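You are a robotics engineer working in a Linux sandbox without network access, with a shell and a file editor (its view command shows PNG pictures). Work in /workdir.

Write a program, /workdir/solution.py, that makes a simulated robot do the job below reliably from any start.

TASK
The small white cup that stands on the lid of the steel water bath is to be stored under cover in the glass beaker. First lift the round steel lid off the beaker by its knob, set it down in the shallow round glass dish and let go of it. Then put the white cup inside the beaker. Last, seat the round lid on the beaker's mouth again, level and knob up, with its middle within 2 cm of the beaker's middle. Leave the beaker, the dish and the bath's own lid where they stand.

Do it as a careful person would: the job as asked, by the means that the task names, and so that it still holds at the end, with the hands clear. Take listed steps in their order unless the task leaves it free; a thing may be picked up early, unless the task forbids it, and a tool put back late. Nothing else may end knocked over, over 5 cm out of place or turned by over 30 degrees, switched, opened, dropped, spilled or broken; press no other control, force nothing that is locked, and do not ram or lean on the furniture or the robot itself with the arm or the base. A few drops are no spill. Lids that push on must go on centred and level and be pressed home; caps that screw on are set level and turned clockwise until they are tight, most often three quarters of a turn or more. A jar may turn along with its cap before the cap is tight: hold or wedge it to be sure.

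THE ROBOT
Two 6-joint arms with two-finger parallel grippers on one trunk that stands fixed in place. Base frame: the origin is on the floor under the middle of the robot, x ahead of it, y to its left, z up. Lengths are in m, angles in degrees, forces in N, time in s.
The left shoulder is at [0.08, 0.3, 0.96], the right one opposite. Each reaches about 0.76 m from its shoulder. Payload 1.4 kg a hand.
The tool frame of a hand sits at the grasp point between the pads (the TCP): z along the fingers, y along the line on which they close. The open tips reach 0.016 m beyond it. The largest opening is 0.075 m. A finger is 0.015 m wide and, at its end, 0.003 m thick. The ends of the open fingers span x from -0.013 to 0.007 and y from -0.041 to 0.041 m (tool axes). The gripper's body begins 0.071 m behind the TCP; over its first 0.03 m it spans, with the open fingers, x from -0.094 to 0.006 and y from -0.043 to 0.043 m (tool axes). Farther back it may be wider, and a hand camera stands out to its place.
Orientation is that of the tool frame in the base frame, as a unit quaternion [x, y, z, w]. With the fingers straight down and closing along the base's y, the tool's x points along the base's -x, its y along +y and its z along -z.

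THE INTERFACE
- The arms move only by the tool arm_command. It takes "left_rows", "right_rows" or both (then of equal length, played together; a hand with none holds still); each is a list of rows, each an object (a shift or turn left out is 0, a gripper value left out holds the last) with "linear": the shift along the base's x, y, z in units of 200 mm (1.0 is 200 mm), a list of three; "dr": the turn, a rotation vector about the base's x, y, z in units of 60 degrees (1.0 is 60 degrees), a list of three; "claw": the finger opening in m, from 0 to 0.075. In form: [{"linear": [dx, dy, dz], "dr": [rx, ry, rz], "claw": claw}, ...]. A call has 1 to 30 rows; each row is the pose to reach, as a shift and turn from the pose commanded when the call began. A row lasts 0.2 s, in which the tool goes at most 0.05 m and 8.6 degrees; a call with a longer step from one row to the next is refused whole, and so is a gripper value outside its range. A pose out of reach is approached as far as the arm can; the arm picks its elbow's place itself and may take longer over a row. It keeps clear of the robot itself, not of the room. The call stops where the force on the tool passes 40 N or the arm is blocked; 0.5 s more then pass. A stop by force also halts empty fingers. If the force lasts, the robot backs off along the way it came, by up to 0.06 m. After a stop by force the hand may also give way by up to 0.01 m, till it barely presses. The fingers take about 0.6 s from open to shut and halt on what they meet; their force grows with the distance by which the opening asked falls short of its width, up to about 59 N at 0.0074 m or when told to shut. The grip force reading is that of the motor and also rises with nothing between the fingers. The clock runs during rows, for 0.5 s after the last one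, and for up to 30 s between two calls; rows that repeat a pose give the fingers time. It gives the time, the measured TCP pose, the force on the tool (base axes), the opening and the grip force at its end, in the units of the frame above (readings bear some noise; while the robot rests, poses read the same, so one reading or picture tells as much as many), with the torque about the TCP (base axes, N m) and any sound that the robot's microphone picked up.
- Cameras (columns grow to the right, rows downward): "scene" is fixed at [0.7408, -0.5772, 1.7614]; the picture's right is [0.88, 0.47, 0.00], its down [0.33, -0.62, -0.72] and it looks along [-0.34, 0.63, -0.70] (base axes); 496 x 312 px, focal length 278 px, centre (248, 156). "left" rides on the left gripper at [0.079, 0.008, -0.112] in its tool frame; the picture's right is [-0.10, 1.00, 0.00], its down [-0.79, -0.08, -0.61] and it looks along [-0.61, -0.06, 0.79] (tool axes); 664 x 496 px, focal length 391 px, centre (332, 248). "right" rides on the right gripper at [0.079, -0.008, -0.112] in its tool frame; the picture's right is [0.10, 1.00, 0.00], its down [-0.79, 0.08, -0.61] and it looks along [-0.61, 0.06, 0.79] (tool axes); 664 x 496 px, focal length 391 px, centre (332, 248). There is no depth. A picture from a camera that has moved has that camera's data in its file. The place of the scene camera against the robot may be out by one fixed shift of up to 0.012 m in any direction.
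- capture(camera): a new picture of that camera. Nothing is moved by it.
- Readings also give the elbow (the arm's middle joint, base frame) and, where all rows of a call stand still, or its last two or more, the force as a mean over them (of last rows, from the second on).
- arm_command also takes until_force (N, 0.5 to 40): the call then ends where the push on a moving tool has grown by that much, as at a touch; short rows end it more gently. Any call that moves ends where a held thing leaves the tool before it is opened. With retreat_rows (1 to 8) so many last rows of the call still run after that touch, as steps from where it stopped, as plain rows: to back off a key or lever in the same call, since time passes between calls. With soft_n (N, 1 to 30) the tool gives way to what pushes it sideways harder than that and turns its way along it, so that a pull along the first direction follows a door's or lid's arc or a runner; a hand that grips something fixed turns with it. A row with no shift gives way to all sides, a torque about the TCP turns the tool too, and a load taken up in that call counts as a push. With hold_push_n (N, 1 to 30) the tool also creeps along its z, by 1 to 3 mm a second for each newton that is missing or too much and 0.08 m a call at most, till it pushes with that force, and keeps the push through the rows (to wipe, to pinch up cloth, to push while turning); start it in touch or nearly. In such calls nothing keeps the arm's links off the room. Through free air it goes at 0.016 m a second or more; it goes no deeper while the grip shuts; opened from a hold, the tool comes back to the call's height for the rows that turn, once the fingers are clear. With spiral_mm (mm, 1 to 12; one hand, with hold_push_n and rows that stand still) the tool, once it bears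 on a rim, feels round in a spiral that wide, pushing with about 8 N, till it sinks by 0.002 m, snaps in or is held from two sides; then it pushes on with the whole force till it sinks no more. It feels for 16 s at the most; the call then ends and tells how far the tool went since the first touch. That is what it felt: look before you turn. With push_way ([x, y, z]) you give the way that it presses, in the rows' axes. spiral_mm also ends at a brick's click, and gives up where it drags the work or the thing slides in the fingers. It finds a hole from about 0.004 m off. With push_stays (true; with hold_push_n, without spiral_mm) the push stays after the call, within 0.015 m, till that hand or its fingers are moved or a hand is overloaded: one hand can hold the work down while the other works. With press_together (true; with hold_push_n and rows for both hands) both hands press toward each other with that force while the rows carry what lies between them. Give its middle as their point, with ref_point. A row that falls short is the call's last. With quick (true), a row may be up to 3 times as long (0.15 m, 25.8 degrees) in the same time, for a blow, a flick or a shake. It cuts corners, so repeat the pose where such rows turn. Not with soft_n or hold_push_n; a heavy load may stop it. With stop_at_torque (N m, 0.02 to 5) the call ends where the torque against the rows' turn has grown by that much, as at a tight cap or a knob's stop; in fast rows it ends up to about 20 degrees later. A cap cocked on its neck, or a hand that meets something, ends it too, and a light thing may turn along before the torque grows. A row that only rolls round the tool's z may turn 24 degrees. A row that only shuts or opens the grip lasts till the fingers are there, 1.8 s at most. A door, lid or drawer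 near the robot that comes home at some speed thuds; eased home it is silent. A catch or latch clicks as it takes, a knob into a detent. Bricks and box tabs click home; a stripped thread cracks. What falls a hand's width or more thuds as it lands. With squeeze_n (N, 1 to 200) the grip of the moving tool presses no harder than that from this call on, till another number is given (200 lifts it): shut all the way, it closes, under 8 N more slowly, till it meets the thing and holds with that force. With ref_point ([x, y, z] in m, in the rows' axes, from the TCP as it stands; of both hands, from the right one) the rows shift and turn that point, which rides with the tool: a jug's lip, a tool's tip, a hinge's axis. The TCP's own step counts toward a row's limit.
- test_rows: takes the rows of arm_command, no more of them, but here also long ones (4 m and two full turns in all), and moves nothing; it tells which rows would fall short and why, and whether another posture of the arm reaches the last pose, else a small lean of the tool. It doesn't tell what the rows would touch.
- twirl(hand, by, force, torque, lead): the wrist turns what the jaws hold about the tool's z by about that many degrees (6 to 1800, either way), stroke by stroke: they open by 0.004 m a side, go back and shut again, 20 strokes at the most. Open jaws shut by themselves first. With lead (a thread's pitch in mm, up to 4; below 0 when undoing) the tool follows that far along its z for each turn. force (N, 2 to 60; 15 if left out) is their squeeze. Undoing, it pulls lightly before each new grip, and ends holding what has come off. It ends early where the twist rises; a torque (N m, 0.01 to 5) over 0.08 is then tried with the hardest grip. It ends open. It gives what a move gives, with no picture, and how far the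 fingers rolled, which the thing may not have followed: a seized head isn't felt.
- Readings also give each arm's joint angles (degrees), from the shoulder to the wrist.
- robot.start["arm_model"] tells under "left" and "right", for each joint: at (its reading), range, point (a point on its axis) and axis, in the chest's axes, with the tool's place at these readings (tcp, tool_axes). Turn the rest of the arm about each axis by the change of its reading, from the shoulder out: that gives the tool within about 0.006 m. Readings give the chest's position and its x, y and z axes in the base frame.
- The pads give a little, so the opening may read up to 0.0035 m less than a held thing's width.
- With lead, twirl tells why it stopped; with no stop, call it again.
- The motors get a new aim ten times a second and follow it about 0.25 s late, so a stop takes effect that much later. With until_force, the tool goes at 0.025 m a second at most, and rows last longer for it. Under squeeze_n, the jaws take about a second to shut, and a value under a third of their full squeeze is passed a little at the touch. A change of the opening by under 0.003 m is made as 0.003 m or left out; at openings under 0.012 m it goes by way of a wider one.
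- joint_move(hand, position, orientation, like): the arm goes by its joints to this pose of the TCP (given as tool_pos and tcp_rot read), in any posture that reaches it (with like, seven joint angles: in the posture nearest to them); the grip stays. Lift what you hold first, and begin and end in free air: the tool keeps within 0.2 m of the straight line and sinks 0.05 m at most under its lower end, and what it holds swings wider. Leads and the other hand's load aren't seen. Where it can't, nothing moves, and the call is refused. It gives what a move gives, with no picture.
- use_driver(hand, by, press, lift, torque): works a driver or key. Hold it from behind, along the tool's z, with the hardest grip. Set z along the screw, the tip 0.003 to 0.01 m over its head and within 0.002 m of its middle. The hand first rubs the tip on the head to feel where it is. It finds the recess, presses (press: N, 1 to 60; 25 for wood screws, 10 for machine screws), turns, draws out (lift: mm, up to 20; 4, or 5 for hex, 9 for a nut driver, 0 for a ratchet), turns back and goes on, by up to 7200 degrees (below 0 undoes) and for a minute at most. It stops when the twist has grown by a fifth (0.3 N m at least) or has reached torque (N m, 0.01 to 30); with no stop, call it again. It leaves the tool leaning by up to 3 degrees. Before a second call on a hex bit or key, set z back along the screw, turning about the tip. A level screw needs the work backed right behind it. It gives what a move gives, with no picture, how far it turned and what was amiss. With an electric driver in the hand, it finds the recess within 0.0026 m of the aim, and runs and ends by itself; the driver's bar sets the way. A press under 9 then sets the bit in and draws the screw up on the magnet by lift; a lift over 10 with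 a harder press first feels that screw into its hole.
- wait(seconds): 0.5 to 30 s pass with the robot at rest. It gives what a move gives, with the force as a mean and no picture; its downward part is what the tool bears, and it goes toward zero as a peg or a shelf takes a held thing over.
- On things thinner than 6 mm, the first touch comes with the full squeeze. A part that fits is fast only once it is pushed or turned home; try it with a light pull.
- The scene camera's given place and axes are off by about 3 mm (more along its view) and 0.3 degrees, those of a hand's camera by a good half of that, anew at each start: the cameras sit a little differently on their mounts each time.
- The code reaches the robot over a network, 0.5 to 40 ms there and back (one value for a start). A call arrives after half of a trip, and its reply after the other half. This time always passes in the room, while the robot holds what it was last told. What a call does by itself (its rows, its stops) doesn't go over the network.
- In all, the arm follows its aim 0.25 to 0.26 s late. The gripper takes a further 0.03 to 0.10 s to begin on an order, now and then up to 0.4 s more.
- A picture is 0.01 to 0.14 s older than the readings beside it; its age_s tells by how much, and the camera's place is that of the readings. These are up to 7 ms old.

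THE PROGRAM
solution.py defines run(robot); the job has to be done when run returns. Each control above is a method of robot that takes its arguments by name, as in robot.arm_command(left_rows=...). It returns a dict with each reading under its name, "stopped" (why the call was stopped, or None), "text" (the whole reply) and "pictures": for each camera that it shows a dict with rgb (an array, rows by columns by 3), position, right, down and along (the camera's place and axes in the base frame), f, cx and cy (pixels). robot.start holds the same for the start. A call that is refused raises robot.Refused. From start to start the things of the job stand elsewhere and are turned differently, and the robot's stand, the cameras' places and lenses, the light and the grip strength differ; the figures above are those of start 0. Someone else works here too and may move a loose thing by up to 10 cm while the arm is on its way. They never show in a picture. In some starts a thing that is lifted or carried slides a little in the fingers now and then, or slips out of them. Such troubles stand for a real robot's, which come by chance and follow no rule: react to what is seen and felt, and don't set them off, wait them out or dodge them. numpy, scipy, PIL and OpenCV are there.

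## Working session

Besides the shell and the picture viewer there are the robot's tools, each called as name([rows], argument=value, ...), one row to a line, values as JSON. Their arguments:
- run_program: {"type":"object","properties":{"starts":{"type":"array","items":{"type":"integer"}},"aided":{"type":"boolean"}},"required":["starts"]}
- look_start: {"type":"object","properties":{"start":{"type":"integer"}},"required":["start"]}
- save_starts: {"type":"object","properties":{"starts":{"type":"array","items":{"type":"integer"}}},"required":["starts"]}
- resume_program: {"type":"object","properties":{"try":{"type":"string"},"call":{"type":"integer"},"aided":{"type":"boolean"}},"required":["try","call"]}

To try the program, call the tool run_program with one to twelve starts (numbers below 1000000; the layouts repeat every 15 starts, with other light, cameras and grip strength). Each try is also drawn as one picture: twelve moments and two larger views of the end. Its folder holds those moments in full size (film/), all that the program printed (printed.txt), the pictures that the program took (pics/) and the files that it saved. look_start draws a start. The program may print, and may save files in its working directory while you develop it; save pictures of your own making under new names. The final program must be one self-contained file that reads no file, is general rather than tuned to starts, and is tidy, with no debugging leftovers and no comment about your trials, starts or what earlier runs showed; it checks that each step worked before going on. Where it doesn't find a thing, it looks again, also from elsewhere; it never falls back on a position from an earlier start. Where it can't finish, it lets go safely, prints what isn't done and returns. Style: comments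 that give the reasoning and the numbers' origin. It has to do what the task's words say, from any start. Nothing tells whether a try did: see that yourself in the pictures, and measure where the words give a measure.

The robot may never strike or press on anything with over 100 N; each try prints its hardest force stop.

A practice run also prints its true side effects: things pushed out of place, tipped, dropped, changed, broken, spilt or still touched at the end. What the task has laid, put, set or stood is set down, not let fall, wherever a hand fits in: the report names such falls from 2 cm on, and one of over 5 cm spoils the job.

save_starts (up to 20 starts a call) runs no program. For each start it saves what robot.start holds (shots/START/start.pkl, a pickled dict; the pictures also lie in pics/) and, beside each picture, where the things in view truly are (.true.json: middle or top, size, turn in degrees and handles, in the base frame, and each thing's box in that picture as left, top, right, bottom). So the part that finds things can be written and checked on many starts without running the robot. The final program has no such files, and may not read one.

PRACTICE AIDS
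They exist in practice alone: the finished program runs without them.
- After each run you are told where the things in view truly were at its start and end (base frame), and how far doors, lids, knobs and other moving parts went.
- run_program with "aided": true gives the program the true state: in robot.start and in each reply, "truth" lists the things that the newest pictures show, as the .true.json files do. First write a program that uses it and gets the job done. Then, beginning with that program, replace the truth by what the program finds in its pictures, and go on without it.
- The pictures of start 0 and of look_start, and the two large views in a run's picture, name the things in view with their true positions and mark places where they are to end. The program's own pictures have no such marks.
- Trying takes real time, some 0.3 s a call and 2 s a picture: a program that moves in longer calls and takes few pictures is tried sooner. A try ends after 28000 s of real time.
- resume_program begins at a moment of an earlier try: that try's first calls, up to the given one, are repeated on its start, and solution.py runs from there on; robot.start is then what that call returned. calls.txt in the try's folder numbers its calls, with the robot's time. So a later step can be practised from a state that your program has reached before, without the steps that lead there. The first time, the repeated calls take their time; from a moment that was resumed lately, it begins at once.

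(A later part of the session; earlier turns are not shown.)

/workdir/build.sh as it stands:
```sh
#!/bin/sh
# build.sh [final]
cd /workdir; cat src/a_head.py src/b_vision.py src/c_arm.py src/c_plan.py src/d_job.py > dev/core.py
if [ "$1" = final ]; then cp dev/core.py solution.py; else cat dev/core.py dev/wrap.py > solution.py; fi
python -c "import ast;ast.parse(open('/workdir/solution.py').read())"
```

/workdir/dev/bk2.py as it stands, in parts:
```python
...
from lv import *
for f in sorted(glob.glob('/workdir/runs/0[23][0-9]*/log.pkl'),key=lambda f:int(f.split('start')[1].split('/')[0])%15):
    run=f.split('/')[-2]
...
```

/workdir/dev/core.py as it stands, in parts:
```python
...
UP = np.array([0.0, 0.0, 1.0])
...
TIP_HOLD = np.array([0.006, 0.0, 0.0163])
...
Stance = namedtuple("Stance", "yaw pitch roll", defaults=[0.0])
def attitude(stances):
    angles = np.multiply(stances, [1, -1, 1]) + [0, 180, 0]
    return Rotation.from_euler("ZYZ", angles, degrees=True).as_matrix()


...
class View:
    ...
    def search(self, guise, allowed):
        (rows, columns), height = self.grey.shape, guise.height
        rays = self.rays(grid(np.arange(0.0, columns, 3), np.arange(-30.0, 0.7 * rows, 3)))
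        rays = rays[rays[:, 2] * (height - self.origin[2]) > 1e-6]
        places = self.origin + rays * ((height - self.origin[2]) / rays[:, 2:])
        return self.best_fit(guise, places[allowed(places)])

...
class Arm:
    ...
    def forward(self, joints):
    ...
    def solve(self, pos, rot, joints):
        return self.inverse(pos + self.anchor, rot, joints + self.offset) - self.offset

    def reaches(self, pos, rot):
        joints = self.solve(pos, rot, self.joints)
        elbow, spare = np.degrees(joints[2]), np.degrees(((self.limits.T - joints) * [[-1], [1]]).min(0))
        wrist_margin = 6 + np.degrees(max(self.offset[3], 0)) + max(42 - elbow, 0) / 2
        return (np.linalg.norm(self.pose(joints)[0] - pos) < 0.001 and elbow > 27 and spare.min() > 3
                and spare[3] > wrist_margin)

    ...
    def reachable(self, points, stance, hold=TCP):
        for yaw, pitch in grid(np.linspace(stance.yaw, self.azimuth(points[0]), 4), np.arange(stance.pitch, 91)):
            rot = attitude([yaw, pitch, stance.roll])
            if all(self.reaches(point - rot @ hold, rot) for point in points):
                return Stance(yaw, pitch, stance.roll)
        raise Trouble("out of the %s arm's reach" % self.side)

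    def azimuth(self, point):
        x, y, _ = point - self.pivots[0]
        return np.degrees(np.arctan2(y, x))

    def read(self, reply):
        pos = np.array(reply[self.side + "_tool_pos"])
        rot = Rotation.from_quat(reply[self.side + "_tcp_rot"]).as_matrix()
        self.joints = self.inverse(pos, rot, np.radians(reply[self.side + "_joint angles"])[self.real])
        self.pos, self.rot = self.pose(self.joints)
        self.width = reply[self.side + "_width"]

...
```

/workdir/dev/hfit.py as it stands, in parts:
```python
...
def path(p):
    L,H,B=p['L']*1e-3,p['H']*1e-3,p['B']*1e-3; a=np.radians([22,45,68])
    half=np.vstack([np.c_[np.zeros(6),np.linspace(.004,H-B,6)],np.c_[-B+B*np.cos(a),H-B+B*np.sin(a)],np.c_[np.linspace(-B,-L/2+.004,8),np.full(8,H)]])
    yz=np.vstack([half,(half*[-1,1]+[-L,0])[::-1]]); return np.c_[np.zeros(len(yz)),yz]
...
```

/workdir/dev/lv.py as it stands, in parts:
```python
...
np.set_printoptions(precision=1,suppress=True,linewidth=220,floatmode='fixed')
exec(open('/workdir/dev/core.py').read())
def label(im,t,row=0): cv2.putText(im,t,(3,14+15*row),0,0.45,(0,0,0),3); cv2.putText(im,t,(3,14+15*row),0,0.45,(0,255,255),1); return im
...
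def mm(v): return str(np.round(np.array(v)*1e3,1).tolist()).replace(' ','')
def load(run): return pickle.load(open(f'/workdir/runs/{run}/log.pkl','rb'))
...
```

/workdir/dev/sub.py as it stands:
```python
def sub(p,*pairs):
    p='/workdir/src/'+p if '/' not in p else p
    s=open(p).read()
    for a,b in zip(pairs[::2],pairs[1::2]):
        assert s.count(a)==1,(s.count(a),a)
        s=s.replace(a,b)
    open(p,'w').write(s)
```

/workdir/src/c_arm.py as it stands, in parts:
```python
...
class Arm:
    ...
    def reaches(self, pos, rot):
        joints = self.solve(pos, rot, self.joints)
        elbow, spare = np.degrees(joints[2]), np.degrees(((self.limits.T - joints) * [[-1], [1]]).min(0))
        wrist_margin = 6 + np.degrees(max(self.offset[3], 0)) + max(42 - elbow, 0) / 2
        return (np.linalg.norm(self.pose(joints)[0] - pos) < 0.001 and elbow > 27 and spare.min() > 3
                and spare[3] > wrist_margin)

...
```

```bash
cd /workdir; cat > dev/jv.py <<'E'
import sys,glob; sys.path.insert(0,'/workdir/dev')
from lv import *
L=load(sys.argv[1]); t0,t1=map(float,sys.argv[2:4]); clock=0
for e in L:
    if e[0]=='note' and 'calib' in e[2]: print(e[2])
    if e[0]=='call': clock=e[4].get('clock',clock); last=e
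    if e[0]=='move' and t0<=clock<=t1: print('%.0f'%clock,mm(e[2]),mm(e[4]-e[2]),np.degrees(e[6]).round(1),np.round(last[4][e[1]+'_wrist_force']))
E
python dev/jv.py 034_start78 303 320;python dev/jv.py 034_start63 114 152; python dev/jv.py 034_start75 130 175
```

```text
calib right [3.75, 0.12, 1.56] [2.3007, -0.8748, -4.5641]
calib left [0.81, -0.94, -1.75] [3.5596, 2.8054, -2.0329]
304 [410.9,-219.7,1054.7] [1.5,-2.0,-1.1] [13.8  9.8 76.1 70.5 93.5  7.8] [4.0 1.0 3.0]
305 [545.9,-220.0,1053.7] [0.2,1.0,-1.5] [10.4 38.7 35.9 74.1 92.8  4.3] [-12.0  -2.0  -8.0]
308 [564.0,-230.3,1016.2] [0.1,0.7,3.6] [ 8.7 43.1 35.8 71.7 92.2  2.8] [-4.0 -1.0 -1.0]
309 [564.0,-230.3,1016.2] [-0.3,-0.1,-0.4] [ 8.4 44.1 34.9 72.6 91.4  2.4] [-8.0  1.0 -5.0]
311 [565.5,-230.2,990.5] [0.1,0.3,1.0] [ 8.5 45.7 37.2 71.1 91.7  2.9] [-4.0 -0.0 -1.0]
312 [566.0,-230.2,979.6] [-1.2,-0.7,-1.6] [ 8.3 46.5 38.8 70.4 91.5  2.4] [-11.0  -1.0  -4.0]
313 [566.5,-230.2,974.7] [-1.4,-0.1,1.6] [ 8.4 48.3 35.9 72.4 91.5  2.8] [-10.0  -1.0  -4.0]
314 [566.5,-230.2,974.7] [0.7,-0.1,-0.8] [ 8.3 49.2 34.7 72.7 91.3  2.3] [-7.0 -1.0 -2.0]
317 [564.5,-230.3,1004.3] [1.5,0.4,3.8] [ 8.5 44.4 36.1 71.4 91.7  2.5] [-4.0 -2.0 -4.0]
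318 [562.5,-230.4,1035.9] [2.0,0.5,7.6] [ 8.6 41.8 33.0 72.6 91.9  2.5] [-2.0 -1.0 -2.0]
calib right [3.75, -0.19, 1.94] [2.7268, -0.098, -0.5191]
calib left [0.94, -1.06, -1.69] [1.6865, 0.1446, 2.1278]
115 [416.8,-218.5,1054.5] [3.6,-3.2,-2.4] [13.6 11.7 74.1 70.7 93.7  7.4] [4.0 1.0 1.0]
117 [545.8,-218.8,1053.6] [0.7,0.2,-5.9] [10.7 38.3 37.6 73.0 93.5  3.7] [-10.0  -1.0  -6.0]
119 [557.2,-231.7,1019.3] [-0.3,-1.4,2.2] [ 8.4 43.1 35.0 74.0 92.0  2.0] [9.0 1.0 4.0]
120 [557.2,-231.7,1019.3] [-1.2,1.3,-0.1] [ 8.8 43.2 35.3 73.9 92.1  2.3] [ 2.0 -0.0  2.0]
121 [557.2,-231.7,1019.3] [-1.1,-0.2,-1.4] [ 8.6 43.0 35.9 73.6 92.1  2.3] [-4.0 -0.0 -1.0]
122 [557.2,-231.7,1019.3] [-0.1,-0.1,2.3] [ 8.5 43.0 35.1 73.8 92.0  2.3] [-7.0 -1.0 -4.0]
124 [558.8,-231.6,992.6] [0.2,-0.2,-1.6] [ 8.5 45.3 37.9 72.2 92.0  2.3] [-6.0 -1.0 -3.0]
125 [559.3,-231.6,981.6] [0.5,0.7,-0.3] [ 8.4 46.3 38.3 71.8 91.5  2.3] [-6.0 -1.0 -2.0]
126 [559.3,-231.6,976.6] [-0.9,0.2,-1.9] [ 8.4 45.3 41.5 69.9 91.6  2.3] [11.0  2.0  3.0]
127 [559.3,-231.6,976.6] [-1.0,0.2,-2.2] [ 8.4 45.2 41.7 69.8 91.6  2.3] [ 0.0  0.0 -0.0]
128 [559.3,-231.6,976.6] [2.2,1.6,5.6] [ 8.6 44.8 40.8 69.6 91.7  2.2] [7.0 1.0 2.0]
129 [559.3,-231.6,976.6] [-3.0,-0.3,-6.4] [ 8.4 44.9 43.1 69.3 91.7  2.1] [6.0 1.0 2.0]
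132 [557.8,-231.7,1006.4] [1.3,-0.3,1.9] [ 8.4 43.4 37.6 72.0 91.7  2.1] [ 0.0 -0.0 -1.0]
133 [555.7,-231.8,1038.9] [0.8,0.9,-0.2] [ 8.7 40.8 35.4 73.1 92.3  2.5] [11.0  1.0  6.0]
135 [557.2,-231.7,1019.3] [-0.5,-1.6,-2.0] [ 8.4 42.5 37.0 72.8 92.1  2.0] [-9.0 -2.0 -4.0]
136 [557.2,-231.7,1019.3] [0.6,1.0,2.8] [ 8.7 43.3 34.5 74.0 92.1  2.2] [-7.0 -3.0 -5.0]
137 [557.2,-231.7,1019.3] [-0.7,-0.6,-1.6] [ 8.5 44.4 33.4 75.2 92.1  2.1] [-2.0 -1.0 -2.0]
138 [557.2,-231.7,1019.3] [1.1,-0.4,-2.1] [ 8.5 43.7 34.8 73.9 92.0  2.1] [-1.0 -1.0 -2.0]
140 [558.8,-231.6,992.6] [1.2,0.4,1.5] [ 8.5 44.8 38.2 71.6 91.7  2.2] [-3.0  1.0 -1.0]
141 [559.3,-231.6,981.6] [-0.6,0.8,-1.1] [ 8.5 45.9 39.0 71.5 91.7  2.5] [-7.0 -1.0 -4.0]
142 [559.3,-231.6,976.6] [-1.9,-0.0,-4.7] [ 8.5 45.2 42.2 69.6 91.8  2.1] [-5.0 -1.0 -4.0]
143 [559.3,-231.6,976.6] [0.3,-0.4,8.6] [ 8.4 44.8 40.1 70.5 91.7  2.3] [ 0.0  0.0 -1.0]
144 [559.3,-231.6,976.6] [-0.3,-0.3,-2.0] [ 8.4 45.1 41.9 69.5 91.5  1.9] [-11.0  -1.0  -4.0]
145 [559.3,-231.6,976.6] [0.4,0.1,-3.3] [ 8.4 45.0 42.4 69.0 91.5  2.2] [-1.0  0.0 -1.0]
149 [557.8,-231.7,1006.4] [0.0,1.4,6.2] [ 8.6 42.7 37.8 72.0 91.6  2.0] [-0.0 -1.0 -1.0]
150 [555.7,-231.8,1038.9] [0.6,-0.3,-4.2] [ 8.6 40.8 36.4 72.6 92.3  2.2] [-0.0 -0.0 -2.0]
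152 [556.3,-232.2,1055.0] [-0.6,0.3,-2.2] [ 8.9 37.7 38.3 70.7 92.9  2.3] [-1.0 -0.0 -2.0]
calib right [0.0, 1.25, 1.75] [0.2017, -3.4706, 0.9781]
calib left [1.44, -0.5, 3.94] [-0.5929, 0.2675, 3.1952]
132 [418.0,-123.5,1071.6] [1.3,1.2,3.0] [ 22.6   7.3  79.9  57.5  75.6 -19.9] [5.0 2.0 5.0]
133 [445.8,-123.5,1071.6] [-1.1,-0.8,-1.1] [ 20.7  13.2  73.4  59.2  74.4 -21.6] [-5.0 -1.0 -4.0]
134 [445.8,-123.5,973.8] [-0.9,-0.6,-1.4] [ 20.6  11.2  98.5  36.3  74.3 -21.5] [2.0 0.0 2.0]
136 [462.6,-98.0,945.3] [-3.0,-0.5,0.2] [ 23.4  17.0  97.3  31.3  75.8 -19.4] [-4.0 -1.0 -1.0]
137 [462.6,-98.0,945.3] [1.4,-0.5,2.2] [ 23.3  17.0  97.2  30.3  76.0 -19.5] [-2.0 -1.0  1.0]
138 [462.6,-98.0,945.3] [-0.7,-0.9,-0.1] [ 23.3  17.1  97.4  30.6  75.9 -19.3] [2.0 0.0 2.0]
139 [461.4,-98.3,933.2] [-0.0,0.7,1.0] [ 23.4  17.5  99.6  27.8  75.7 -19.4] [ 0.0 -1.0  1.0]
140 [461.4,-98.3,930.2] [-0.4,0.2,0.4] [ 23.4  17.4 100.6  26.8  75.8 -19.3] [-0.0  0.0  1.0]
144 [461.1,-98.0,950.7] [-0.6,-0.8,-3.5] [ 23.4  17.0  96.9  31.5  75.9 -19.4] [ 0.0  0.0 -2.0]
145 [460.2,-98.9,1054.6] [-0.6,-1.1,-0.0] [ 23.3  16.8  72.9  54.9  76.1 -19.2] [-6.0 -3.0 -4.0]
147 [464.7,-162.5,1054.6] [-1.9,0.6,-0.2] [20.7 11.6 79.6 53.0 96.9  9.6] [2.0 1.0 0.0]
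149 [583.6,-162.6,1054.3] [2.6,1.2,-2.8] [15.7 43.8 32.7 64.7 94.5  5.4] [8.0 3.0 5.0]
151 [596.2,-171.8,1011.0] [0.3,1.1,1.4] [14.3 44.0 41.0 58.2 93.5  4.5] [-2.0  1.0  0.0]
152 [596.2,-171.8,1011.0] [-0.8,0.9,-2.6] [14.2 43.2 43.4 56.7 93.1  4.0] [6.0 2.0 2.0]
153 [596.2,-171.8,1011.0] [0.5,0.9,3.3] [14.2 43.3 42.0 57.3 93.2  4.2] [-7.0 -2.0 -4.0]
154 [596.2,-171.8,1011.0] [0.1,0.7,2.3] [14.1 43.7 41.5 57.9 93.1  4.3] [-4.0 -0.0 -1.0]
156 [596.2,-171.8,996.0] [-0.5,-1.8,-2.2] [14.0 42.3 48.1 53.3 93.2  4.0] [7.0 2.0 2.0]
157 [596.2,-171.8,985.0] [0.9,-0.2,0.3] [14.1 41.7 51.3 50.4 93.3  4.3] [12.0  3.0  3.0]
158 [596.2,-171.8,980.0] [0.9,0.8,-0.7] [14.2 41.4 53.2 48.8 93.2  4.2] [6.0 1.0 2.0]
161 [596.2,-171.8,1010.0] [-1.7,-0.1,2.3] [14.1 43.0 42.8 57.4 93.2  4.2] [-8.0 -2.0 -4.0]
162 [596.2,-171.8,1031.0] [2.0,0.4,1.5] [14.1 50.4 24.3 68.5 93.4  4.3] [7.0 1.0 2.0]
164 [598.2,-171.4,1055.0] [-1.1,-2.6,-0.5] [13.9 44.5 31.6 63.4 93.4  3.8] [4.0 2.0 3.0]
166 [597.8,-173.8,1061.4] [-1.4,-0.5,-1.8] [13.9 42.8 33.9 61.8 93.4  3.8] [-7.0 -1.0 -5.0]
168 [413.6,-173.3,1061.9] [2.1,-1.7,2.4] [ 22.4   0.3  90.3  52.8 100.5  13.9] [3.0 1.0 2.0]
169 [413.6,-263.5,1061.9] [-1.1,-1.4,-0.4] [ 6.1 -5.4 96.5 51.1 91.2  1.2] [3.0 1.0 3.0]
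170 [413.6,-263.5,977.6] [0.6,-0.7,4.0] [  6.2  -6.7 116.2  31.9  91.0   0.9] [-0.0  0.0  2.0]
173 [443.6,-262.9,931.9] [-2.2,0.6,0.8] [  5.9   2.0 119.0  21.0  90.7   0.7] [-1.0  0.0  2.0]
174 [443.6,-262.9,931.9] [-1.6,0.2,-2.7] [  5.9   2.7 118.8  21.1  90.7   0.6] [-4.0  0.0 -1.0]
174 [443.6,-262.9,931.9] [0.8,0.8,0.0] [  5.9   2.5 118.8  20.5  90.6   0.6] [ 4.0 -0.0 -1.0]
```

```bash
cd /workdir; cat dev/pinch.py | head -40; ls dev
```

```text
import sys,glob; runs=sys.argv[1:]; sys.argv=sys.argv[:1]
exec(open('/workdir/dev/lv.py').read().split("if __name__")[0])
for run in [r.split('/')[-1] for p in runs for r in sorted(glob.glob('/workdir/runs/'+p+'*'))]:
    try: L=load(run)
    except Exception: continue
    mv=None; o=''
    for i,e in enumerate(L):
        if e[0]=='move' and e[1]=='right': mv=e
        if e[0]=='track' and e[2][:3]=='CUP': est=e[4][0]
        if e[0]=='call' and 'right_rows' in e[3] and e[3].get('squeeze_n',25)<20:
            nxt=[x[4]['right_gripper_force'] for x in L[i:] if x[0]=='call' and x[2]=='arm_command'][:4]
            tip=mv[4]+mv[5]@TIP_HOLD
            o+=' | w %.1f F %s p%.0f tip-cup %s'%(e[4]['right_width']*1e3,nxt,np.degrees(np.arccos(-mv[5][2,2])),mm(tip-est))
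        if e[0]=='fit_held' and e[2][:3]=='CUP':
            tip=mv[4]+mv[5]@TIP_HOLD; o+=' held %s tilt %s'%(mm(tip-e[4][0]),np.degrees(e[4][1][:2]).round())
    if o: print(run,o)
a.png
a35.png
arm0.py
b.png
b35.png
band.py
base.py
bathfits.pkl
bathviews.pkl
bk.py
bk2.py
c.png
clear.py
cmd.py
core.py
cover.py
crop.png
crop.py
cupfit.py
cupv.py
d_job_old.py
depth.py
depth2.py
depth3.py
e1.py
e2.py
e3.py
elb.py
errs.py
f1.py
f2.py
feas.py
feas2.py
feas3.py
fitplay.py
fitplay2.py
fr.py
fuse.py
g.txt
g0.txt
g1.txt
gmap.py
hfit.py
hprof.py
hshow.py
htest.py
hv.py
hv2.py
hv3.py
hyst.py
jerr.py
jv.py
kin.py
lookpose.py
lv.py
lviews.py
m0.png
m1.png
m2.png
m3.png
manh.py
map.py
mk.sh
mont.py
obs.pkl
old_left.pkl
picpose.py
pinch.py
pmap.py
r.txt
r0.pkl
r1.pkl
r1.py
rq.py
sheet.py
sim.py
slips.py
src_v17
sub.py
t1.py
t10.py
t11.py
t12.py
t13.py
t14.py
t15.py
t16.py
t17.py
t2.py
t3.py
t4.py
t5.py
t6.py
t7.py
t8.py
t9.py
t_motion.py
tips.py
tmp.py
tri.py
util.py
views.pkl
vis0.py
vis1.py
vt.py
wrap.py
x1.py
x2.py
x3.py
x4.py
x5.py
x6.py
x7.py
x8.py
x9.py
z.py
zoom.py
```

```bash
cd /workdir; cat > dev/wm.py <<'E'
import sys,glob; sys.path.insert(0,'/workdir/dev')
from lv import *
import re
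src=open('/workdir/dev/core.py').read()
done=set()
for f in sorted(glob.glob('/workdir/runs/0[23][0-9]*/log.pkl'))[::-1]:
    run=f.split('/')[-2]; k=int(run.split('start')[1])%15
    if k in done: continue
    L=pickle.load(open(f,'rb'))
    c=[e[2] for e in L if e[0]=='note' and 'calib right' in e[2]]; b=[e[4][0] for e in L if e[0]=='track' and e[2]=='BEAKER']
    if not c or not b: continue
    done.add(k); off=eval(re.search(r'\[.*?\]',c[0]).group()); o=''
    for m in (6,10,12):
        G={}; exec(src.replace('wrist_margin = 6','wrist_margin = %d'%m),G)
        class R0: start=L[0][1]
        a=G['Arm'](R0,'right'); a.offset=np.r_[0,0,0,np.radians(off)]; a.anchor=a.forward(a.home+a.offset)[0]-a.forward(a.home)[0]
        a.joints=np.radians([10,20,70,50,90,0.])
        s=a.reachable([b[0]-.025*UP],Stance(a.azimuth(b[0])/2,19),TIP_HOLD); s2=a.reachable([b[0]+.045*UP],s,TIP_HOLD)
        j=a.solve(b[0]-.025*UP-attitude(s)@TIP_HOLD,attitude(s),a.joints); j2=a.solve(b[0]+.045*UP-attitude(s2)@TIP_HOLD,attitude(s2),a.joints)
        o+=' | p%d e%.0f w%.0f, look p%d e%.0f w%.0f'%(s.pitch,*np.degrees(j[2:4]),s2.pitch,*np.degrees(j2[2:4]))
    print(k,mm(b[0][:2]),off[0],o)
E
python dev/wm.py | sort -n
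```

```text
0 [594.6,-173.4] 0.0  | p31 e32 w66, look p39 e27 w68 | p31 e32 w66, look p39 e27 w68 | p31 e32 w66, look p39 e27 w68
1 [464.6,-189.4] -3.38  | p19 e67 w69, look p23 e50 w81 | p19 e67 w69, look p25 e55 w77 | p19 e67 w69, look p26 e58 w75
2 [515.6,-160.4] 1.25  | p19 e46 w73, look p27 e36 w78 | p19 e46 w73, look p28 e41 w75 | p19 e46 w73, look p29 e44 w72
3 [565.4,-230.2] 3.75  | p22 e34 w73, look p32 e34 w71 | p23 e39 w70, look p33 e39 w68 | p23 e39 w70, look p33 e39 w68
4 [516.4,-91.9] 0.94  | p23 e37 w73, look p32 e33 w74 | p23 e37 w73, look p33 e38 w71 | p24 e42 w70, look p33 e38 w71
5 [529.5,-106.3] 0.56  | p23 e31 w76, look p33 e33 w73 | p24 e37 w72, look p34 e38 w70 | p24 e37 w72, look p34 e38 w70
6 [454.8,-244.3] -1.5  | p19 e77 w64, look p20 e56 w81 | p19 e77 w64, look p22 e60 w77 | p19 e77 w64, look p23 e62 w75
7 [513.1,-388.6] 0.75  | p19 e54 w70, look p25 e39 w79 | p19 e54 w70, look p26 e43 w76 | p19 e54 w70, look p27 e46 w74
8 [519.7,-133.9] 1.94  | p19 e37 w76, look p29 e36 w75 | p20 e41 w73, look p30 e40 w72 | p20 e41 w73, look p30 e40 w72
9 [503.5,-116.6] 1.25  | p19 e40 w76, look p29 e39 w75 | p19 e40 w76, look p29 e39 w75 | p20 e44 w73, look p30 e43 w72
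10 [468.3,-143.0] 0.88  | p19 e66 w65, look p22 e46 w80 | p19 e66 w65, look p24 e52 w76 | p19 e66 w65, look p25 e54 w74
11 [418.4,-172.8] 2.0  | p19 e85 w59, look p19 e64 w77 | p19 e85 w59, look p20 e65 w75 | p19 e85 w59, look p21 e67 w74
12 [530.3,-300.5] 0.25  | p19 e46 w73, look p27 e38 w78 | p19 e46 w73, look p28 e42 w75 | p19 e46 w73, look p28 e42 w75
13 [467.2,-88.1] 1.38  | p19 e58 w68, look p24 e41 w80 | p19 e58 w68, look p26 e47 w75 | p19 e58 w68, look p27 e50 w73
```

```bash
cd /workdir; cat > /tmp/e.py <<'E'
exec(open('dev/sub.py').read())
sub('c_arm.py','wrist_margin = 6 + np.degrees(max(self.offset[3], 0)) + max(42 - elbow, 0) / 2','wrist_margin = 9 + 2 * np.degrees(max(self.offset[3], 0)) + max(42 - elbow, 0) / 2')
E
python /tmp/e.py; ./build.sh; sed -i "s/for m in (6,10,12)/for m in (9,)/; s/wrist_margin = 6/wrist_margin = 9/" dev/wm.py; python dev/wm.py | sort -n
```

```text
0 [594.6,-173.4] 0.0  | p31 e32 w66, look p39 e27 w68
1 [464.6,-189.4] -3.38  | p19 e67 w69, look p25 e55 w77
2 [515.6,-160.4] 1.25  | p19 e46 w73, look p28 e41 w75
3 [565.4,-230.2] 3.75  | p23 e39 w70, look p33 e39 w68
4 [516.4,-91.9] 0.94  | p23 e37 w73, look p33 e38 w71
5 [529.5,-106.3] 0.56  | p24 e37 w72, look p33 e33 w73
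6 [454.8,-244.3] -1.5  | p19 e77 w64, look p21 e58 w79
7 [513.1,-388.6] 0.75  | p19 e54 w70, look p26 e43 w76
8 [519.7,-133.9] 1.94  | p20 e41 w73, look p30 e40 w72
9 [503.5,-116.6] 1.25  | p20 e44 w73, look p30 e43 w72
10 [468.3,-143.0] 0.88  | p19 e66 w65, look p24 e52 w76
11 [418.4,-172.8] 2.0  | p19 e85 w59, look p21 e67 w74
12 [530.3,-300.5] 0.25  | p19 e46 w73, look p28 e42 w75
13 [467.2,-88.1] 1.38  | p19 e58 w68, look p26 e47 w75
```

run_program(starts=[78,93,108,71,72,74,76,77], aided=true)

```text
start 78: the program ran to its end; ended at 187 s after 138 calls; force stops 0; side effects: none; picture: runs/035_start78/film.png
truly, at the start (base frame, m): plug middle [0.554, -0.229, 1.008], turned 95.0 degrees; petri dish middle [0.56, -0.372, 0.907], turned 5.0 degrees; small white cup middle [0.619, 0.335, 1.198], turned -90.0 degrees; lab beaker middle [0.554, -0.231, 0.947], turned 95.0 degrees; air pump middle [0.483, 0.504, 0.949], turned -15.0 degrees
truly, at the end (base frame, m): plug middle [0.556, -0.229, 1.008], turned 97.0 degrees; petri dish middle [0.561, -0.372, 0.907], turned 5.0 degrees; small white cup middle [0.564, -0.233, 0.915], turned -88.0 degrees; lab beaker middle [0.555, -0.231, 0.947], turned 94.0 degrees; steel bath lid middle [0.615, 0.16, 1.207], turned -90.0 degrees; rotameter valve middle [0.61, 0.403, 1.288], turned to 0.0 degrees (shut 0.0, open 270.0)
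truly, parts that move: rotameter valve turns from 0 (shut) to 270 (open) degrees: 0 at the start, 0 to 0 on the way, 0 at the end; air pump knob turns from 0 (shut) to 270 (open) degrees: 0 at the start, 0 to 0 on the way, 0 at the end; upper boss thumb screw turns from 0 (shut) to 180 (open) degrees: -0 at the start, -0 to -0 on the way, -0 at the end; centre boss thumb screw turns from 0 (shut) to 180 (open) degrees: -0 at the start, -0 to -0 on the way, -0 at the end; lower boss wing screw turns from 0 (shut) to 180 (open) degrees: 0 at the start, 0 to 0 on the way, 0 at the end; upper boss wing screw turns from 0 (shut) to 180 (open) degrees: 0 at the start, 0 to 0 on the way, 0 at the end; centre boss wing screw turns from 0 (shut) to 180 (open) degrees: 0 at the start, 0 to 0 on the way, 0 at the end; warming bath switch turns from -10 (shut) to 10 (open) degrees: 10 at the start, 10 to 10 on the way, 10 at the end
Done: the cup is under cover.

start 93: the program ran to its end; ended at 455 s after 314 calls; force stops 0; side effects: none; picture: runs/035_start93/film.png
truly, at the start (base frame, m): plug middle [0.554, -0.229, 1.008], turned 95.0 degrees; petri dish middle [0.56, -0.372, 0.907], turned 5.0 degrees; small white cup middle [0.619, 0.335, 1.198], turned -90.0 degrees; lab beaker middle [0.554, -0.231, 0.947], turned 95.0 degrees; air pump middle [0.483, 0.504, 0.949], turned -15.0 degrees; air pump knob middle [0.468, 0.503, 1.004], turned to 0.0 degrees (shut 0.0, open 270.0); outer rig lead middle [0.384, 0.697, 0.781]
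truly, at the end (base frame, m): plug middle [0.552, -0.229, 1.008], turned 95.0 degrees; petri dish middle [0.559, -0.371, 0.907], turned 5.0 degrees; small white cup middle [0.561, -0.239, 0.915], turned -125.0 degrees; lab beaker middle [0.555, -0.231, 0.947], turned 94.0 degrees; air pump knob middle [0.468, 0.503, 1.004], turned to 0.0 degrees (shut 0.0, open 270.0); air pump middle [0.483, 0.504, 0.949], turned -15.0 degrees; steel bath lid middle [0.615, 0.16, 1.207], turned -90.0 degrees; rotameter valve middle [0.61, 0.403, 1.288], turned to 0.0 degrees (shut 0.0, open 270.0)
truly, parts that move: air pump knob turns from 0 (shut) to 270 (open) degrees: 0 at the start, 0 to 0 on the way, 0 at the end; rotameter valve turns from 0 (shut) to 270 (open) degrees: 0 at the start, 0 to 0 on the way, 0 at the end; upper boss thumb screw turns from 0 (shut) to 180 (open) degrees: -0 at the start, -0 to -0 on the way, -0 at the end; centre boss thumb screw turns from 0 (shut) to 180 (open) degrees: -0 at the start, -0 to -0 on the way, -0 at the end; lower boss wing screw turns from 0 (shut) to 180 (open) degrees: 0 at the start, 0 to 0 on the way, 0 at the end; upper boss wing screw turns from 0 (shut) to 180 (open) degrees: 0 at the start, 0 to 0 on the way, 0 at the end; centre boss wing screw turns from 0 (shut) to 180 (open) degrees: 0 at the start, 0 to 0 on the way, 0 at the end; warming bath switch turns from -10 (shut) to 10 (open) degrees: 10 at the start, 10 to 10 on the way, 10 at the end
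Trouble: the fingers have missed the cup.
Trouble: the handle of the bath's lid is not made out.
Trouble: the cup is not where it was.
Trouble: the cup is not where it was.
Trouble: the cup is not where it was.
Trouble: the cup is not where it was.
Trouble: the cup is not where it was.
Trouble: the cup is not where it was.
Trouble: the cup has been moved.
Done: the cup is under cover.

start 108: the program ran to its end; ended at 199 s after 141 calls; force stops 0; side effects: none; picture: runs/035_start108/film.png
truly, at the start (base frame, m): plug middle [0.554, -0.229, 1.008], turned 95.0 degrees; petri dish middle [0.56, -0.372, 0.907], turned 5.0 degrees; small white cup middle [0.619, 0.335, 1.198], turned -90.0 degrees; lab beaker middle [0.554, -0.231, 0.947], turned 95.0 degrees; air pump middle [0.483, 0.504, 0.949], turned -15.0 degrees
truly, at the end (base frame, m): plug middle [0.559, -0.23, 1.008], turned 95.0 degrees; petri dish middle [0.561, -0.373, 0.907], turned 5.0 degrees; small white cup middle [0.565, -0.229, 0.915], turned -86.0 degrees; lab beaker middle [0.558, -0.232, 0.947], turned 93.0 degrees; steel bath lid middle [0.615, 0.16, 1.207], turned -90.0 degrees; rotameter valve middle [0.61, 0.403, 1.288], turned to 0.0 degrees (shut 0.0, open 270.0)
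truly, parts that move: rotameter valve turns from 0 (shut) to 270 (open) degrees: 0 at the start, 0 to 0 on the way, 0 at the end; air pump knob turns from 0 (shut) to 270 (open) degrees: 0 at the start, 0 to 0 on the way, 0 at the end; centre boss thumb screw turns from 0 (shut) to 180 (open) degrees: -0 at the start, -0 to -0 on the way, -0 at the end; upper boss thumb screw turns from 0 (shut) to 180 (open) degrees: -0 at the start, -0 to -0 on the way, -0 at the end; lower boss wing screw turns from 0 (shut) to 180 (open) degrees: 0 at the start, 0 to 0 on the way, 0 at the end; upper boss wing screw turns from 0 (shut) to 180 (open) degrees: 0 at the start, 0 to 0 on the way, 0 at the end; centre boss wing screw turns from 0 (shut) to 180 (open) degrees: 0 at the start, 0 to 0 on the way, 0 at the end; warming bath switch turns from -10 (shut) to 10 (open) degrees: 10 at the start, 10 to 10 on the way, 10 at the end
Trouble: the cup has been moved.
Trouble: the cup has been moved.
Done: the cup is under cover.

start 71: the program ran to its end; ended at 159 s after 116 calls; force stops 0; side effects: none; picture: runs/035_start71/film.png
truly, at the start (base frame, m): plug middle [0.419, -0.167, 1.008], turned 99.0 degrees; petri dish middle [0.433, -0.401, 0.907], turned 38.0 degrees; small white cup middle [0.569, 0.285, 1.198], turned -90.0 degrees; lab beaker middle [0.419, -0.169, 0.947], turned 99.0 degrees; air pump middle [0.433, 0.454, 0.949], turned -15.0 degrees; steel bath lid middle [0.565, 0.11, 1.207], turned -90.0 degrees; rotameter valve middle [0.56, 0.353, 1.288], turned to 0.0 degrees (shut 0.0, open 270.0); lower boss thumb screw middle [0.652, 0.438, 1.114], turned to -0.0 degrees (shut 0.0, open 180.0); lower boss wing screw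 middle [0.673, 0.435, 1.151], turned to 0.0 degrees (shut 0.0, open 180.0); centre boss thumb screw middle [0.652, 0.438, 1.226], turned to -0.0 degrees (shut 0.0, open 180.0)
truly, at the end (base frame, m): plug middle [0.42, -0.167, 1.008], turned 114.0 degrees; petri dish middle [0.433, -0.4, 0.907], turned 38.0 degrees; small white cup middle [0.43, -0.178, 0.915], turned -114.0 degrees; lab beaker middle [0.419, -0.169, 0.947], turned 99.0 degrees; air pump middle [0.433, 0.454, 0.949], turned -15.0 degrees; rotameter valve middle [0.56, 0.353, 1.288], turned to 0.0 degrees (shut 0.0, open 270.0); steel bath lid middle [0.565, 0.11, 1.207], turned -90.0 degrees; lower boss thumb screw middle [0.652, 0.438, 1.114], turned to -0.0 degrees (shut 0.0, open 180.0); centre boss thumb screw middle [0.652, 0.438, 1.226], turned to -0.0 degrees (shut 0.0, open 180.0); lower boss wing screw middle [0.673, 0.435, 1.151], turned to 0.0 degrees (shut 0.0, open 180.0)
truly, parts that move: rotameter valve turns from 0 (shut) to 270 (open) degrees: 0 at the start, 0 to 0 on the way, 0 at the end; lower boss thumb screw turns from 0 (shut) to 180 (open) degrees: -0 at the start, -0 to -0 on the way, -0 at the end; lower boss wing screw turns from 0 (shut) to 180 (open) degrees: 0 at the start, 0 to 0 on the way, 0 at the end; centre boss thumb screw turns from 0 (shut) to 180 (open) degrees: -0 at the start, -0 to -0 on the way, -0 at the end; air pump knob turns from 0 (shut) to 270 (open) degrees: 0 at the start, 0 to 0 on the way, 0 at the end; upper boss thumb screw turns from 0 (shut) to 180 (open) degrees: -0 at the start, -0 to -0 on the way, -0 at the end; upper boss wing screw turns from 0 (shut) to 180 (open) degrees: 0 at the start, 0 to 0 on the way, 0 at the end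; centre boss wing screw turns from 0 (shut) to 180 (open) degrees: 0 at the start, 0 to 0 on the way, 0 at the end
Done: the cup is under cover.

start 72: the program ran to its end; ended at 166 s after 127 calls; force stops 0; side effects: none; picture: runs/035_start72/film.png
truly, at the start (base frame, m): plug middle [0.525, -0.3, 1.008], turned 124.0 degrees; petri dish middle [0.429, -0.439, 0.907], turned 119.0 degrees; small white cup middle [0.569, 0.285, 1.198], turned -90.0 degrees; lab beaker middle [0.526, -0.301, 0.947], turned 124.0 degrees; air pump knob middle [0.418, 0.453, 1.004], turned to 0.0 degrees (shut 0.0, open 270.0); air pump middle [0.433, 0.454, 0.949], turned -15.0 degrees; steel bath lid middle [0.565, 0.11, 1.207], turned -90.0 degrees; rotameter valve middle [0.56, 0.353, 1.288], turned to 0.0 degrees (shut 0.0, open 270.0)
truly, at the end (base frame, m): plug middle [0.524, -0.302, 1.008], turned 125.0 degrees; petri dish middle [0.429, -0.441, 0.907], turned 119.0 degrees; small white cup middle [0.537, -0.307, 0.915], turned -86.0 degrees; lab beaker middle [0.527, -0.303, 0.947], turned 123.0 degrees; air pump knob middle [0.418, 0.453, 1.004], turned to 0.0 degrees (shut 0.0, open 270.0); air pump middle [0.433, 0.454, 0.949], turned -15.0 degrees; rotameter valve middle [0.56, 0.353, 1.288], turned to 0.0 degrees (shut 0.0, open 270.0); steel bath lid middle [0.565, 0.11, 1.207], turned -90.0 degrees; centre boss thumb screw middle [0.652, 0.438, 1.226], turned to -0.0 degrees (shut 0.0, open 180.0); lower boss wing screw middle [0.673, 0.435, 1.151], turned to 0.0 degrees (shut 0.0, open 180.0)
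truly, parts that move: air pump knob turns from 0 (shut) to 270 (open) degrees: 0 at the start, 0 to 0 on the way, 0 at the end; rotameter valve turns from 0 (shut) to 270 (open) degrees: 0 at the start, 0 to 0 on the way, 0 at the end; centre boss thumb screw turns from 0 (shut) to 180 (open) degrees: -0 at the start, -0 to -0 on the way, -0 at the end; upper boss thumb screw turns from 0 (shut) to 180 (open) degrees: -0 at the start, -0 to -0 on the way, -0 at the end; upper boss wing screw turns from 0 (shut) to 180 (open) degrees: 0 at the start, 0 to 0 on the way, 0 at the end; lower boss wing screw turns from 0 (shut) to 180 (open) degrees: 0 at the start, 0 to 0 on the way, 0 at the end; centre boss wing screw turns from 0 (shut) to 180 (open) degrees: 0 at the start, 0 to 0 on the way, 0 at the end; lower boss thumb screw turns from 0 (shut) to 180 (open) degrees: -0 at the start, -0 to -0 on the way, -0 at the end
Trouble: the cup has been moved.
Trouble: the cup has been moved.
Done: the cup is under cover.

start 74: the program ran to its end; ended at 263 s after 178 calls; force stops 0; side effects: none; picture: runs/035_start74/film.png
truly, at the start (base frame, m): plug middle [0.387, -0.158, 1.008], turned 116.0 degrees; petri dish middle [0.472, -0.335, 0.907], turned 102.0 degrees; small white cup middle [0.569, 0.385, 1.198], turned -90.0 degrees; lab beaker middle [0.388, -0.16, 0.947], turned 116.0 degrees; steel bath lid middle [0.565, 0.21, 1.207], turned -90.0 degrees; air pump middle [0.433, 0.554, 0.949], turned -15.0 degrees; rotameter valve middle [0.56, 0.453, 1.288], turned to 0.0 degrees (shut 0.0, open 270.0)
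truly, at the end (base frame, m): plug middle [0.473, -0.335, 0.917], turned 102.0 degrees; petri dish middle [0.472, -0.335, 0.907], turned 102.0 degrees; small white cup middle [0.37, 0.135, 0.911], turned 85.0 degrees; lab beaker middle [0.388, -0.159, 0.947], turned 116.0 degrees; steel bath lid middle [0.565, 0.21, 1.207], turned -90.0 degrees; rotameter valve middle [0.56, 0.453, 1.288], turned to 0.0 degrees (shut 0.0, open 270.0)
truly, parts that move: rotameter valve turns from 0 (shut) to 270 (open) degrees: 0 at the start, 0 to 0 on the way, 0 at the end; lower boss thumb screw turns from 0 (shut) to 180 (open) degrees: -0 at the start, -0 to -0 on the way, -0 at the end; air pump knob turns from 0 (shut) to 270 (open) degrees: 0 at the start, 0 to 0 on the way, 0 at the end; centre boss thumb screw turns from 0 (shut) to 180 (open) degrees: -0 at the start, -0 to -0 on the way, -0 at the end; warming bath switch turns from -10 (shut) to 10 (open) degrees: 10 at the start, 10 to 10 on the way, 10 at the end; upper boss thumb screw turns from 0 (shut) to 180 (open) degrees: -0 at the start, -0 to -0 on the way, -0 at the end; lower boss wing screw turns from 0 (shut) to 180 (open) degrees: 0 at the start, 0 to 0 on the way, 0 at the end; warming bath temperature knob turns from 0 (shut) to 270 (open) degrees: 98 at the start, 98 to 98 on the way, 98 at the end
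Trouble: the cup has slipped out of the fingers.
Trouble: something is in the left hand's way.
Trouble: the left arm stopped in row 3 (left hand): the arm was blocked; the commanded pose is now the measured one.
Trouble: the left arm stopped in row 3 (left hand): the arm was blocked; the commanded pose is now the measured one.
Trouble: the left arm stopped in row 5 (left hand): the arm was blocked; the commanded pose is now the measured one.
Trouble: the left arm stopped in row 5 (left hand): the arm was blocked; the commanded pose is now the measured one.
Trouble: the left arm stopped in row 5 (left hand): the arm was blocked; the commanded pose is now the measured one.
Trouble: the left arm stopped in row 3 (left hand): the arm was blocked; the commanded pose is now the measured one.
Trouble: something is in the left hand's way.
Trouble: the left arm stopped in row 5 (left hand): the arm was blocked (forearm on something outside); the commanded pose is now the measured one.
Not done: put the cup in the beaker; seat the lid on the beaker.

start 76: the program ran to its end; ended at 214 s after 154 calls; force stops 0; side effects: none; picture: runs/035_start76/film.png
truly, at the start (base frame, m): plug middle [0.464, -0.189, 1.008], turned -140.0 degrees; petri dish middle [0.474, -0.405, 0.907], turned 120.0 degrees; small white cup middle [0.619, 0.335, 1.198], turned -90.0 degrees; lab beaker middle [0.465, -0.188, 0.947], turned -139.0 degrees; air pump middle [0.483, 0.504, 0.949], turned -15.0 degrees; outer rig lead middle [0.384, 0.697, 0.781]
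truly, at the end (base frame, m): plug middle [0.466, -0.19, 1.008], turned -137.0 degrees; petri dish middle [0.472, -0.406, 0.907], turned 120.0 degrees; small white cup middle [0.472, -0.195, 0.915], turned -77.0 degrees; lab beaker middle [0.467, -0.19, 0.947], turned -142.0 degrees; air pump middle [0.483, 0.504, 0.949], turned -15.0 degrees; steel bath lid middle [0.615, 0.16, 1.207], turned -90.0 degrees; rotameter valve middle [0.61, 0.403, 1.288], turned to 0.0 degrees (shut 0.0, open 270.0)
truly, parts that move: rotameter valve turns from 0 (shut) to 270 (open) degrees: 0 at the start, 0 to 0 on the way, 0 at the end; air pump knob turns from 0 (shut) to 270 (open) degrees: 0 at the start, 0 to 0 on the way, 0 at the end; centre boss thumb screw turns from 0 (shut) to 180 (open) degrees: -0 at the start, -0 to -0 on the way, -0 at the end; upper boss thumb screw turns from 0 (shut) to 180 (open) degrees: -0 at the start, -0 to -0 on the way, -0 at the end; lower boss thumb screw turns from 0 (shut) to 180 (open) degrees: -0 at the start, -0 to -0 on the way, -0 at the end; lower boss wing screw turns from 0 (shut) to 180 (open) degrees: 0 at the start, 0 to 0 on the way, 0 at the end; upper boss wing screw turns from 0 (shut) to 180 (open) degrees: 0 at the start, 0 to 0 on the way, 0 at the end; centre boss wing screw turns from 0 (shut) to 180 (open) degrees: 0 at the start, 0 to 0 on the way, 0 at the end
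Trouble: the lid has slipped out of the fingers.
Done: the cup is under cover.

start 77: the program ran to its end; ended at 221 s after 161 calls; force stops 0; side effects: none; picture: runs/035_start77/film.png
truly, at the start (base frame, m): plug middle [0.514, -0.16, 1.008], turned -122.0 degrees; petri dish middle [0.534, -0.368, 0.907], turned 72.0 degrees; small white cup middle [0.619, 0.335, 1.198], turned -90.0 degrees; lab beaker middle [0.515, -0.158, 0.947], turned -122.0 degrees; air pump middle [0.483, 0.504, 0.949], turned -15.0 degrees; air pump knob middle [0.468, 0.503, 1.004], turned to 0.0 degrees (shut 0.0, open 270.0); outer rig lead middle [0.384, 0.697, 0.781]
truly, at the end (base frame, m): plug middle [0.518, -0.162, 1.008], turned -126.0 degrees; petri dish middle [0.534, -0.37, 0.907], turned 72.0 degrees; small white cup middle [0.517, -0.163, 0.915], turned -57.0 degrees; lab beaker middle [0.517, -0.16, 0.947], turned -125.0 degrees; air pump knob middle [0.468, 0.503, 1.004], turned to 0.0 degrees (shut 0.0, open 270.0); air pump middle [0.483, 0.504, 0.949], turned -15.0 degrees; steel bath lid middle [0.615, 0.16, 1.207], turned -90.0 degrees; rotameter valve middle [0.61, 0.403, 1.288], turned to 0.0 degrees (shut 0.0, open 270.0)
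truly, parts that move: air pump knob turns from 0 (shut) to 270 (open) degrees: 0 at the start, 0 to 0 on the way, 0 at the end; rotameter valve turns from 0 (shut) to 270 (open) degrees: 0 at the start, 0 to 0 on the way, 0 at the end; upper boss thumb screw turns from 0 (shut) to 180 (open) degrees: -0 at the start, -0 to -0 on the way, -0 at the end; centre boss thumb screw turns from 0 (shut) to 180 (open) degrees: -0 at the start, -0 to -0 on the way, -0 at the end; upper boss wing screw turns from 0 (shut) to 180 (open) degrees: 0 at the start, 0 to 0 on the way, 0 at the end; lower boss thumb screw turns from 0 (shut) to 180 (open) degrees: -0 at the start, -0 to -0 on the way, -0 at the end; lower boss wing screw turns from 0 (shut) to 180 (open) degrees: 0 at the start, 0 to 0 on the way, 0 at the end; centre boss wing screw turns from 0 (shut) to 180 (open) degrees: 0 at the start, 0 to 0 on the way, 0 at the end
Trouble: the cup has been moved.
Done: the cup is under cover.
```

```bash
cd /workdir; python dev/lv.py 035_start74 60 175 -m -p| cut -c1-170 | tail -n +12 | head -90
```

```text
72s #57 l to [542.9,389.2,1213.9] err [1.0,-0.2,0.2] p64 w37.0 reach_for_cup
74s #58 l to [563.9,381.2,1208.9] err [1.9,1.4,2.2] p64 w37.0 reach_for_cup
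75s #59 l to [563.9,381.2,1208.9] err [-0.4,-0.6,-2.0] p64 w37.0 reach_for_cup
76s #60 l to [563.9,381.2,1208.9] err [-1.9,-0.2,2.2] p64 w37.0 reach_for_cup
77s #61 l to [563.9,381.2,1208.9] err [0.8,1.1,-3.5] p64 w37.0 reach_for_cup
78s #62 left claw 0.0 -> 0.029 11.9
79s #63 l to [563.9,381.2,1211.9] err [-1.0,-0.9,0.7] p64 w29.0 reach_for_cup
80s #64 l to [542.9,389.2,1216.9] err [-0.3,-0.5,-4.8] p64 w29.0 reach_for_cup
81s #65 l to [521.9,397.3,1221.9] err [-1.3,-1.4,0.2] p64 w29.0 reach_for_cup
82s #66 l to [500.9,405.3,1226.9] err [-0.2,-0.1,0.9] p64 w29.0 reach_for_cup
84s #67 l to [479.9,413.4,1231.9] err [0.2,0.6,1.9] p64 w29.0 reach_for_cup
85s #68 l to [409.9,413.4,1228.9] err [-0.1,0.5,-0.4] p64 w29.0 reach_for_cup
86s #69 l to [389.3,414.1,1228.4] err [-1.9,-0.8,-0.2] p65 w29.0 set_down
90s #70 l to [360.3,4.1,1041.2] err [0.4,1.1,-1.8] p64 w28.5 set_down
91s #71 l to [360.3,4.1,936.2] err [0.1,0.4,1.7] p64 w28.5 set_down
93s #72 l to [360.3,4.1,919.2] err [0.2,-1.7,2.4] p64 w28.5 set_down
94s #73 left claw 0.05 -> 0.0495 0.1
96s #74 l to [332.4,12.2,1020.4] err [-0.5,0.9,-0.9] p64 w49.5 stow_cup
96s #74 choose right [-5, 19, 0] pinch_stance
97s #75 right claw 0.019 -> 0.0195 0.0
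98s #76 l to [331.9,13.2,1055.0] err [-0.0,0.3,-1.1] p64 w49.5 park
100s #77 l to [270.0,13.2,1055.0] err [0.2,1.1,0.4] p45 w49.5 park
103s #78 l to [270.0,299.8,1150.0] err [1.3,-0.6,1.4] p46 w49.5 park
104s #79 r to [440.2,-334.5,1072.0] err [0.3,1.2,-0.1] p32 w19.5 approach
105s #80 r to [331.5,-334.7,1072.4] err [0.3,1.5,0.9] p19 w19.5 approach
108s #81 r to [325.8,14.9,1071.5] err [-1.9,-0.5,-1.2] p38 w19.5 approach
110s #82 r to [331.5,14.4,976.9] err [0.1,0.4,1.6] p19 w19.5 approach
110s #83 track CUP_FRO 0.63 err [0.9,1.0,-1.5] chg [2.9,6.0,-1.5]
112s #84 r to [364.3,17.8,946.3] err [-0.4,-2.4,-0.8] p19 w19.5 approach
113s #85 r to [364.3,17.8,946.3] err [0.6,-0.8,-0.6] p19 w19.5 approach
113s #86 track CUP_FRO 0.55 err [-0.9,1.2,-0.3] chg [-1.9,0.2,1.3]
114s #87 r to [362.5,18.0,947.6] err [0.0,0.9,1.5] p19 w19.5 approach
115s #88 r to [362.5,18.0,947.6] err [0.4,0.5,-0.3] p19 w19.5 approach
115s #89 track CUP_FRO 0.56 err [-1.0,1.6,-0.0] chg [-0.1,0.4,0.3]
116s #90 r to [362.3,18.4,934.8] err [0.1,1.0,0.8] p19 w19.5 stow_cup
117s #91 r to [362.3,18.4,931.8] err [0.1,0.0,-0.0] p19 w19.5 pinch_cup
119s #92 right claw 0.003 -> 0.0065 5.3
120s #93 r to [362.4,18.4,951.8] err [-0.0,-0.3,-0.8] p19 w6.5 pinch_cup
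122s #94 STOP stopped in row 4 (right hand): the held thing left the tool; the commanded pose is now the measured one
122s #94 TROUBLE the cup has slipped out of the fingers report_loss<send<move
122s #94 r to [354.3,18.8,1052.8] err [-0.6,0.3,2.1] p34 w4.0 lower_cup
124s #95 r to [341.8,-197.6,1180.0] err [0.1,-0.2,-0.4] p40 w4.0 bench_shots
124s #96 search CUP_FRO 0.05 err [87.5,-221.2,0.2]
127s #97 r to [341.8,-402.8,1180.0] err [1.1,0.0,-0.9] p40 w4.0 bench_shots
127s #98 search CUP_FRO 0.02 err [137.0,-554.7,0.1]
128s #99 r to [341.8,-402.8,1110.0] err [-2.1,1.1,-1.1] p26 w4.0 bench_shots
128s #100 search CUP_FRO 0.03 err [273.9,-617.5,0.2]
131s #101 r to [341.8,-197.6,1110.0] err [0.5,-0.7,0.8] p26 w4.0 bench_shots
131s #102 search CUP_FRO 0.08 err [-3.3,-281.6,-1.1]
133s #103 r to [259.1,-198.3,1110.8] err [0.8,-0.5,0.8] p30 w4.0 bench_shots
135s #104 r to [259.1,-133.1,1070.0] err [-1.4,-1.1,-1.4] p18 w4.0 bench_shots
135s #105 search CUP_FRO 0.13 err [-48.0,229.1,1.3]
137s #106 r to [257.7,-300.2,1068.6] err [0.6,-0.0,1.0] p22 w4.0 bench_shots
138s #107 r to [319.9,-300.2,1070.0] err [-1.0,0.1,0.1] p18 w4.0 bench_shots
138s #108 search CUP_FRO 0.04 err [227.4,-434.6,-0.3]
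141s #109 r to [259.1,-467.3,1070.0] err [-0.0,-0.2,0.6] p18 w4.0 bench_shots
141s #110 search CUP_FRO 0.05 err [96.6,-777.5,-0.5]
143s #111 l to [271.3,402.4,1151.4] err [1.0,-0.7,0.4] p44 w49.5 bench_shots
144s #112 l to [341.8,402.4,1180.0] err [0.1,0.1,0.5] p44 w49.5 bench_shots
144s #113 search CUP_FRO 0.10 err [116.4,504.1,-0.2]
147s #114 l to [341.8,197.2,1180.0] err [0.6,0.1,0.3] p45 w49.5 bench_shots
147s #115 search CUP_FRO 0.03 err [348.3,-550.3,0.5]
148s #116 l to [341.8,197.2,1110.0] err [0.0,0.1,1.5] p31 w49.5 bench_shots
148s #117 search CUP_FRO 0.06 err [64.2,144.6,0.1]
151s #118 l to [341.8,402.4,1110.0] err [-1.2,-0.9,-1.5] p31 w49.5 bench_shots
151s #119 search CUP_FRO 0.08 err [-41.7,501.8,1.4]
153s #120 l to [259.1,401.5,1108.5] err [0.6,-0.1,1.2] p37 w49.5 bench_shots
154s #121 l to [259.1,466.9,1070.0] err [0.2,0.7,-0.6] p24 w49.5 bench_shots
154s #122 search CUP_FRO 0.06 err [-48.3,506.4,0.7]
157s #123 l to [259.2,299.8,1069.4] err [-0.2,0.5,0.6] p31 w49.5 bench_shots
158s #124 l to [319.9,299.8,1070.0] err [-0.1,0.2,-0.3] p25 w49.5 bench_shots
158s #125 search CUP_FRO 0.10 err [347.5,331.3,-0.2]
162s #126 l to [259.1,300.0,1069.7] err [0.3,-0.7,1.0] p40 w49.5 bench_shots
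164s #127 l to [259.1,132.7,1070.0] err [-0.3,-1.4,-0.4] p25 w49.5 bench_shots
164s #128 search CUP_FRO 0.09 err [40.9,-378.9,-0.1]
   axis [-0.86, 0.5, 0.14] tilt 180 164s #128 search CUP_MOU 0.14 err [102.0,-240.8,1.9]
   axis [-0.26, -0.96, 0.14] tilt 180 164s #128 search CUP_BAS 0.03 err [99.5,-783.9,1.8]
   axis [0.7, -0.7, 0.14] tilt 180 164s #128 search CUP_BAS 0.09 err [87.8,-454.8,2.5]
   axis [-0.0, -0.0, -1.0] tilt 180 164s #128 search CUP_BAS 0.38 err [3.4,13.4,-4.9]
164s #128 choose left [-25, 0, 60] stow_cup
```

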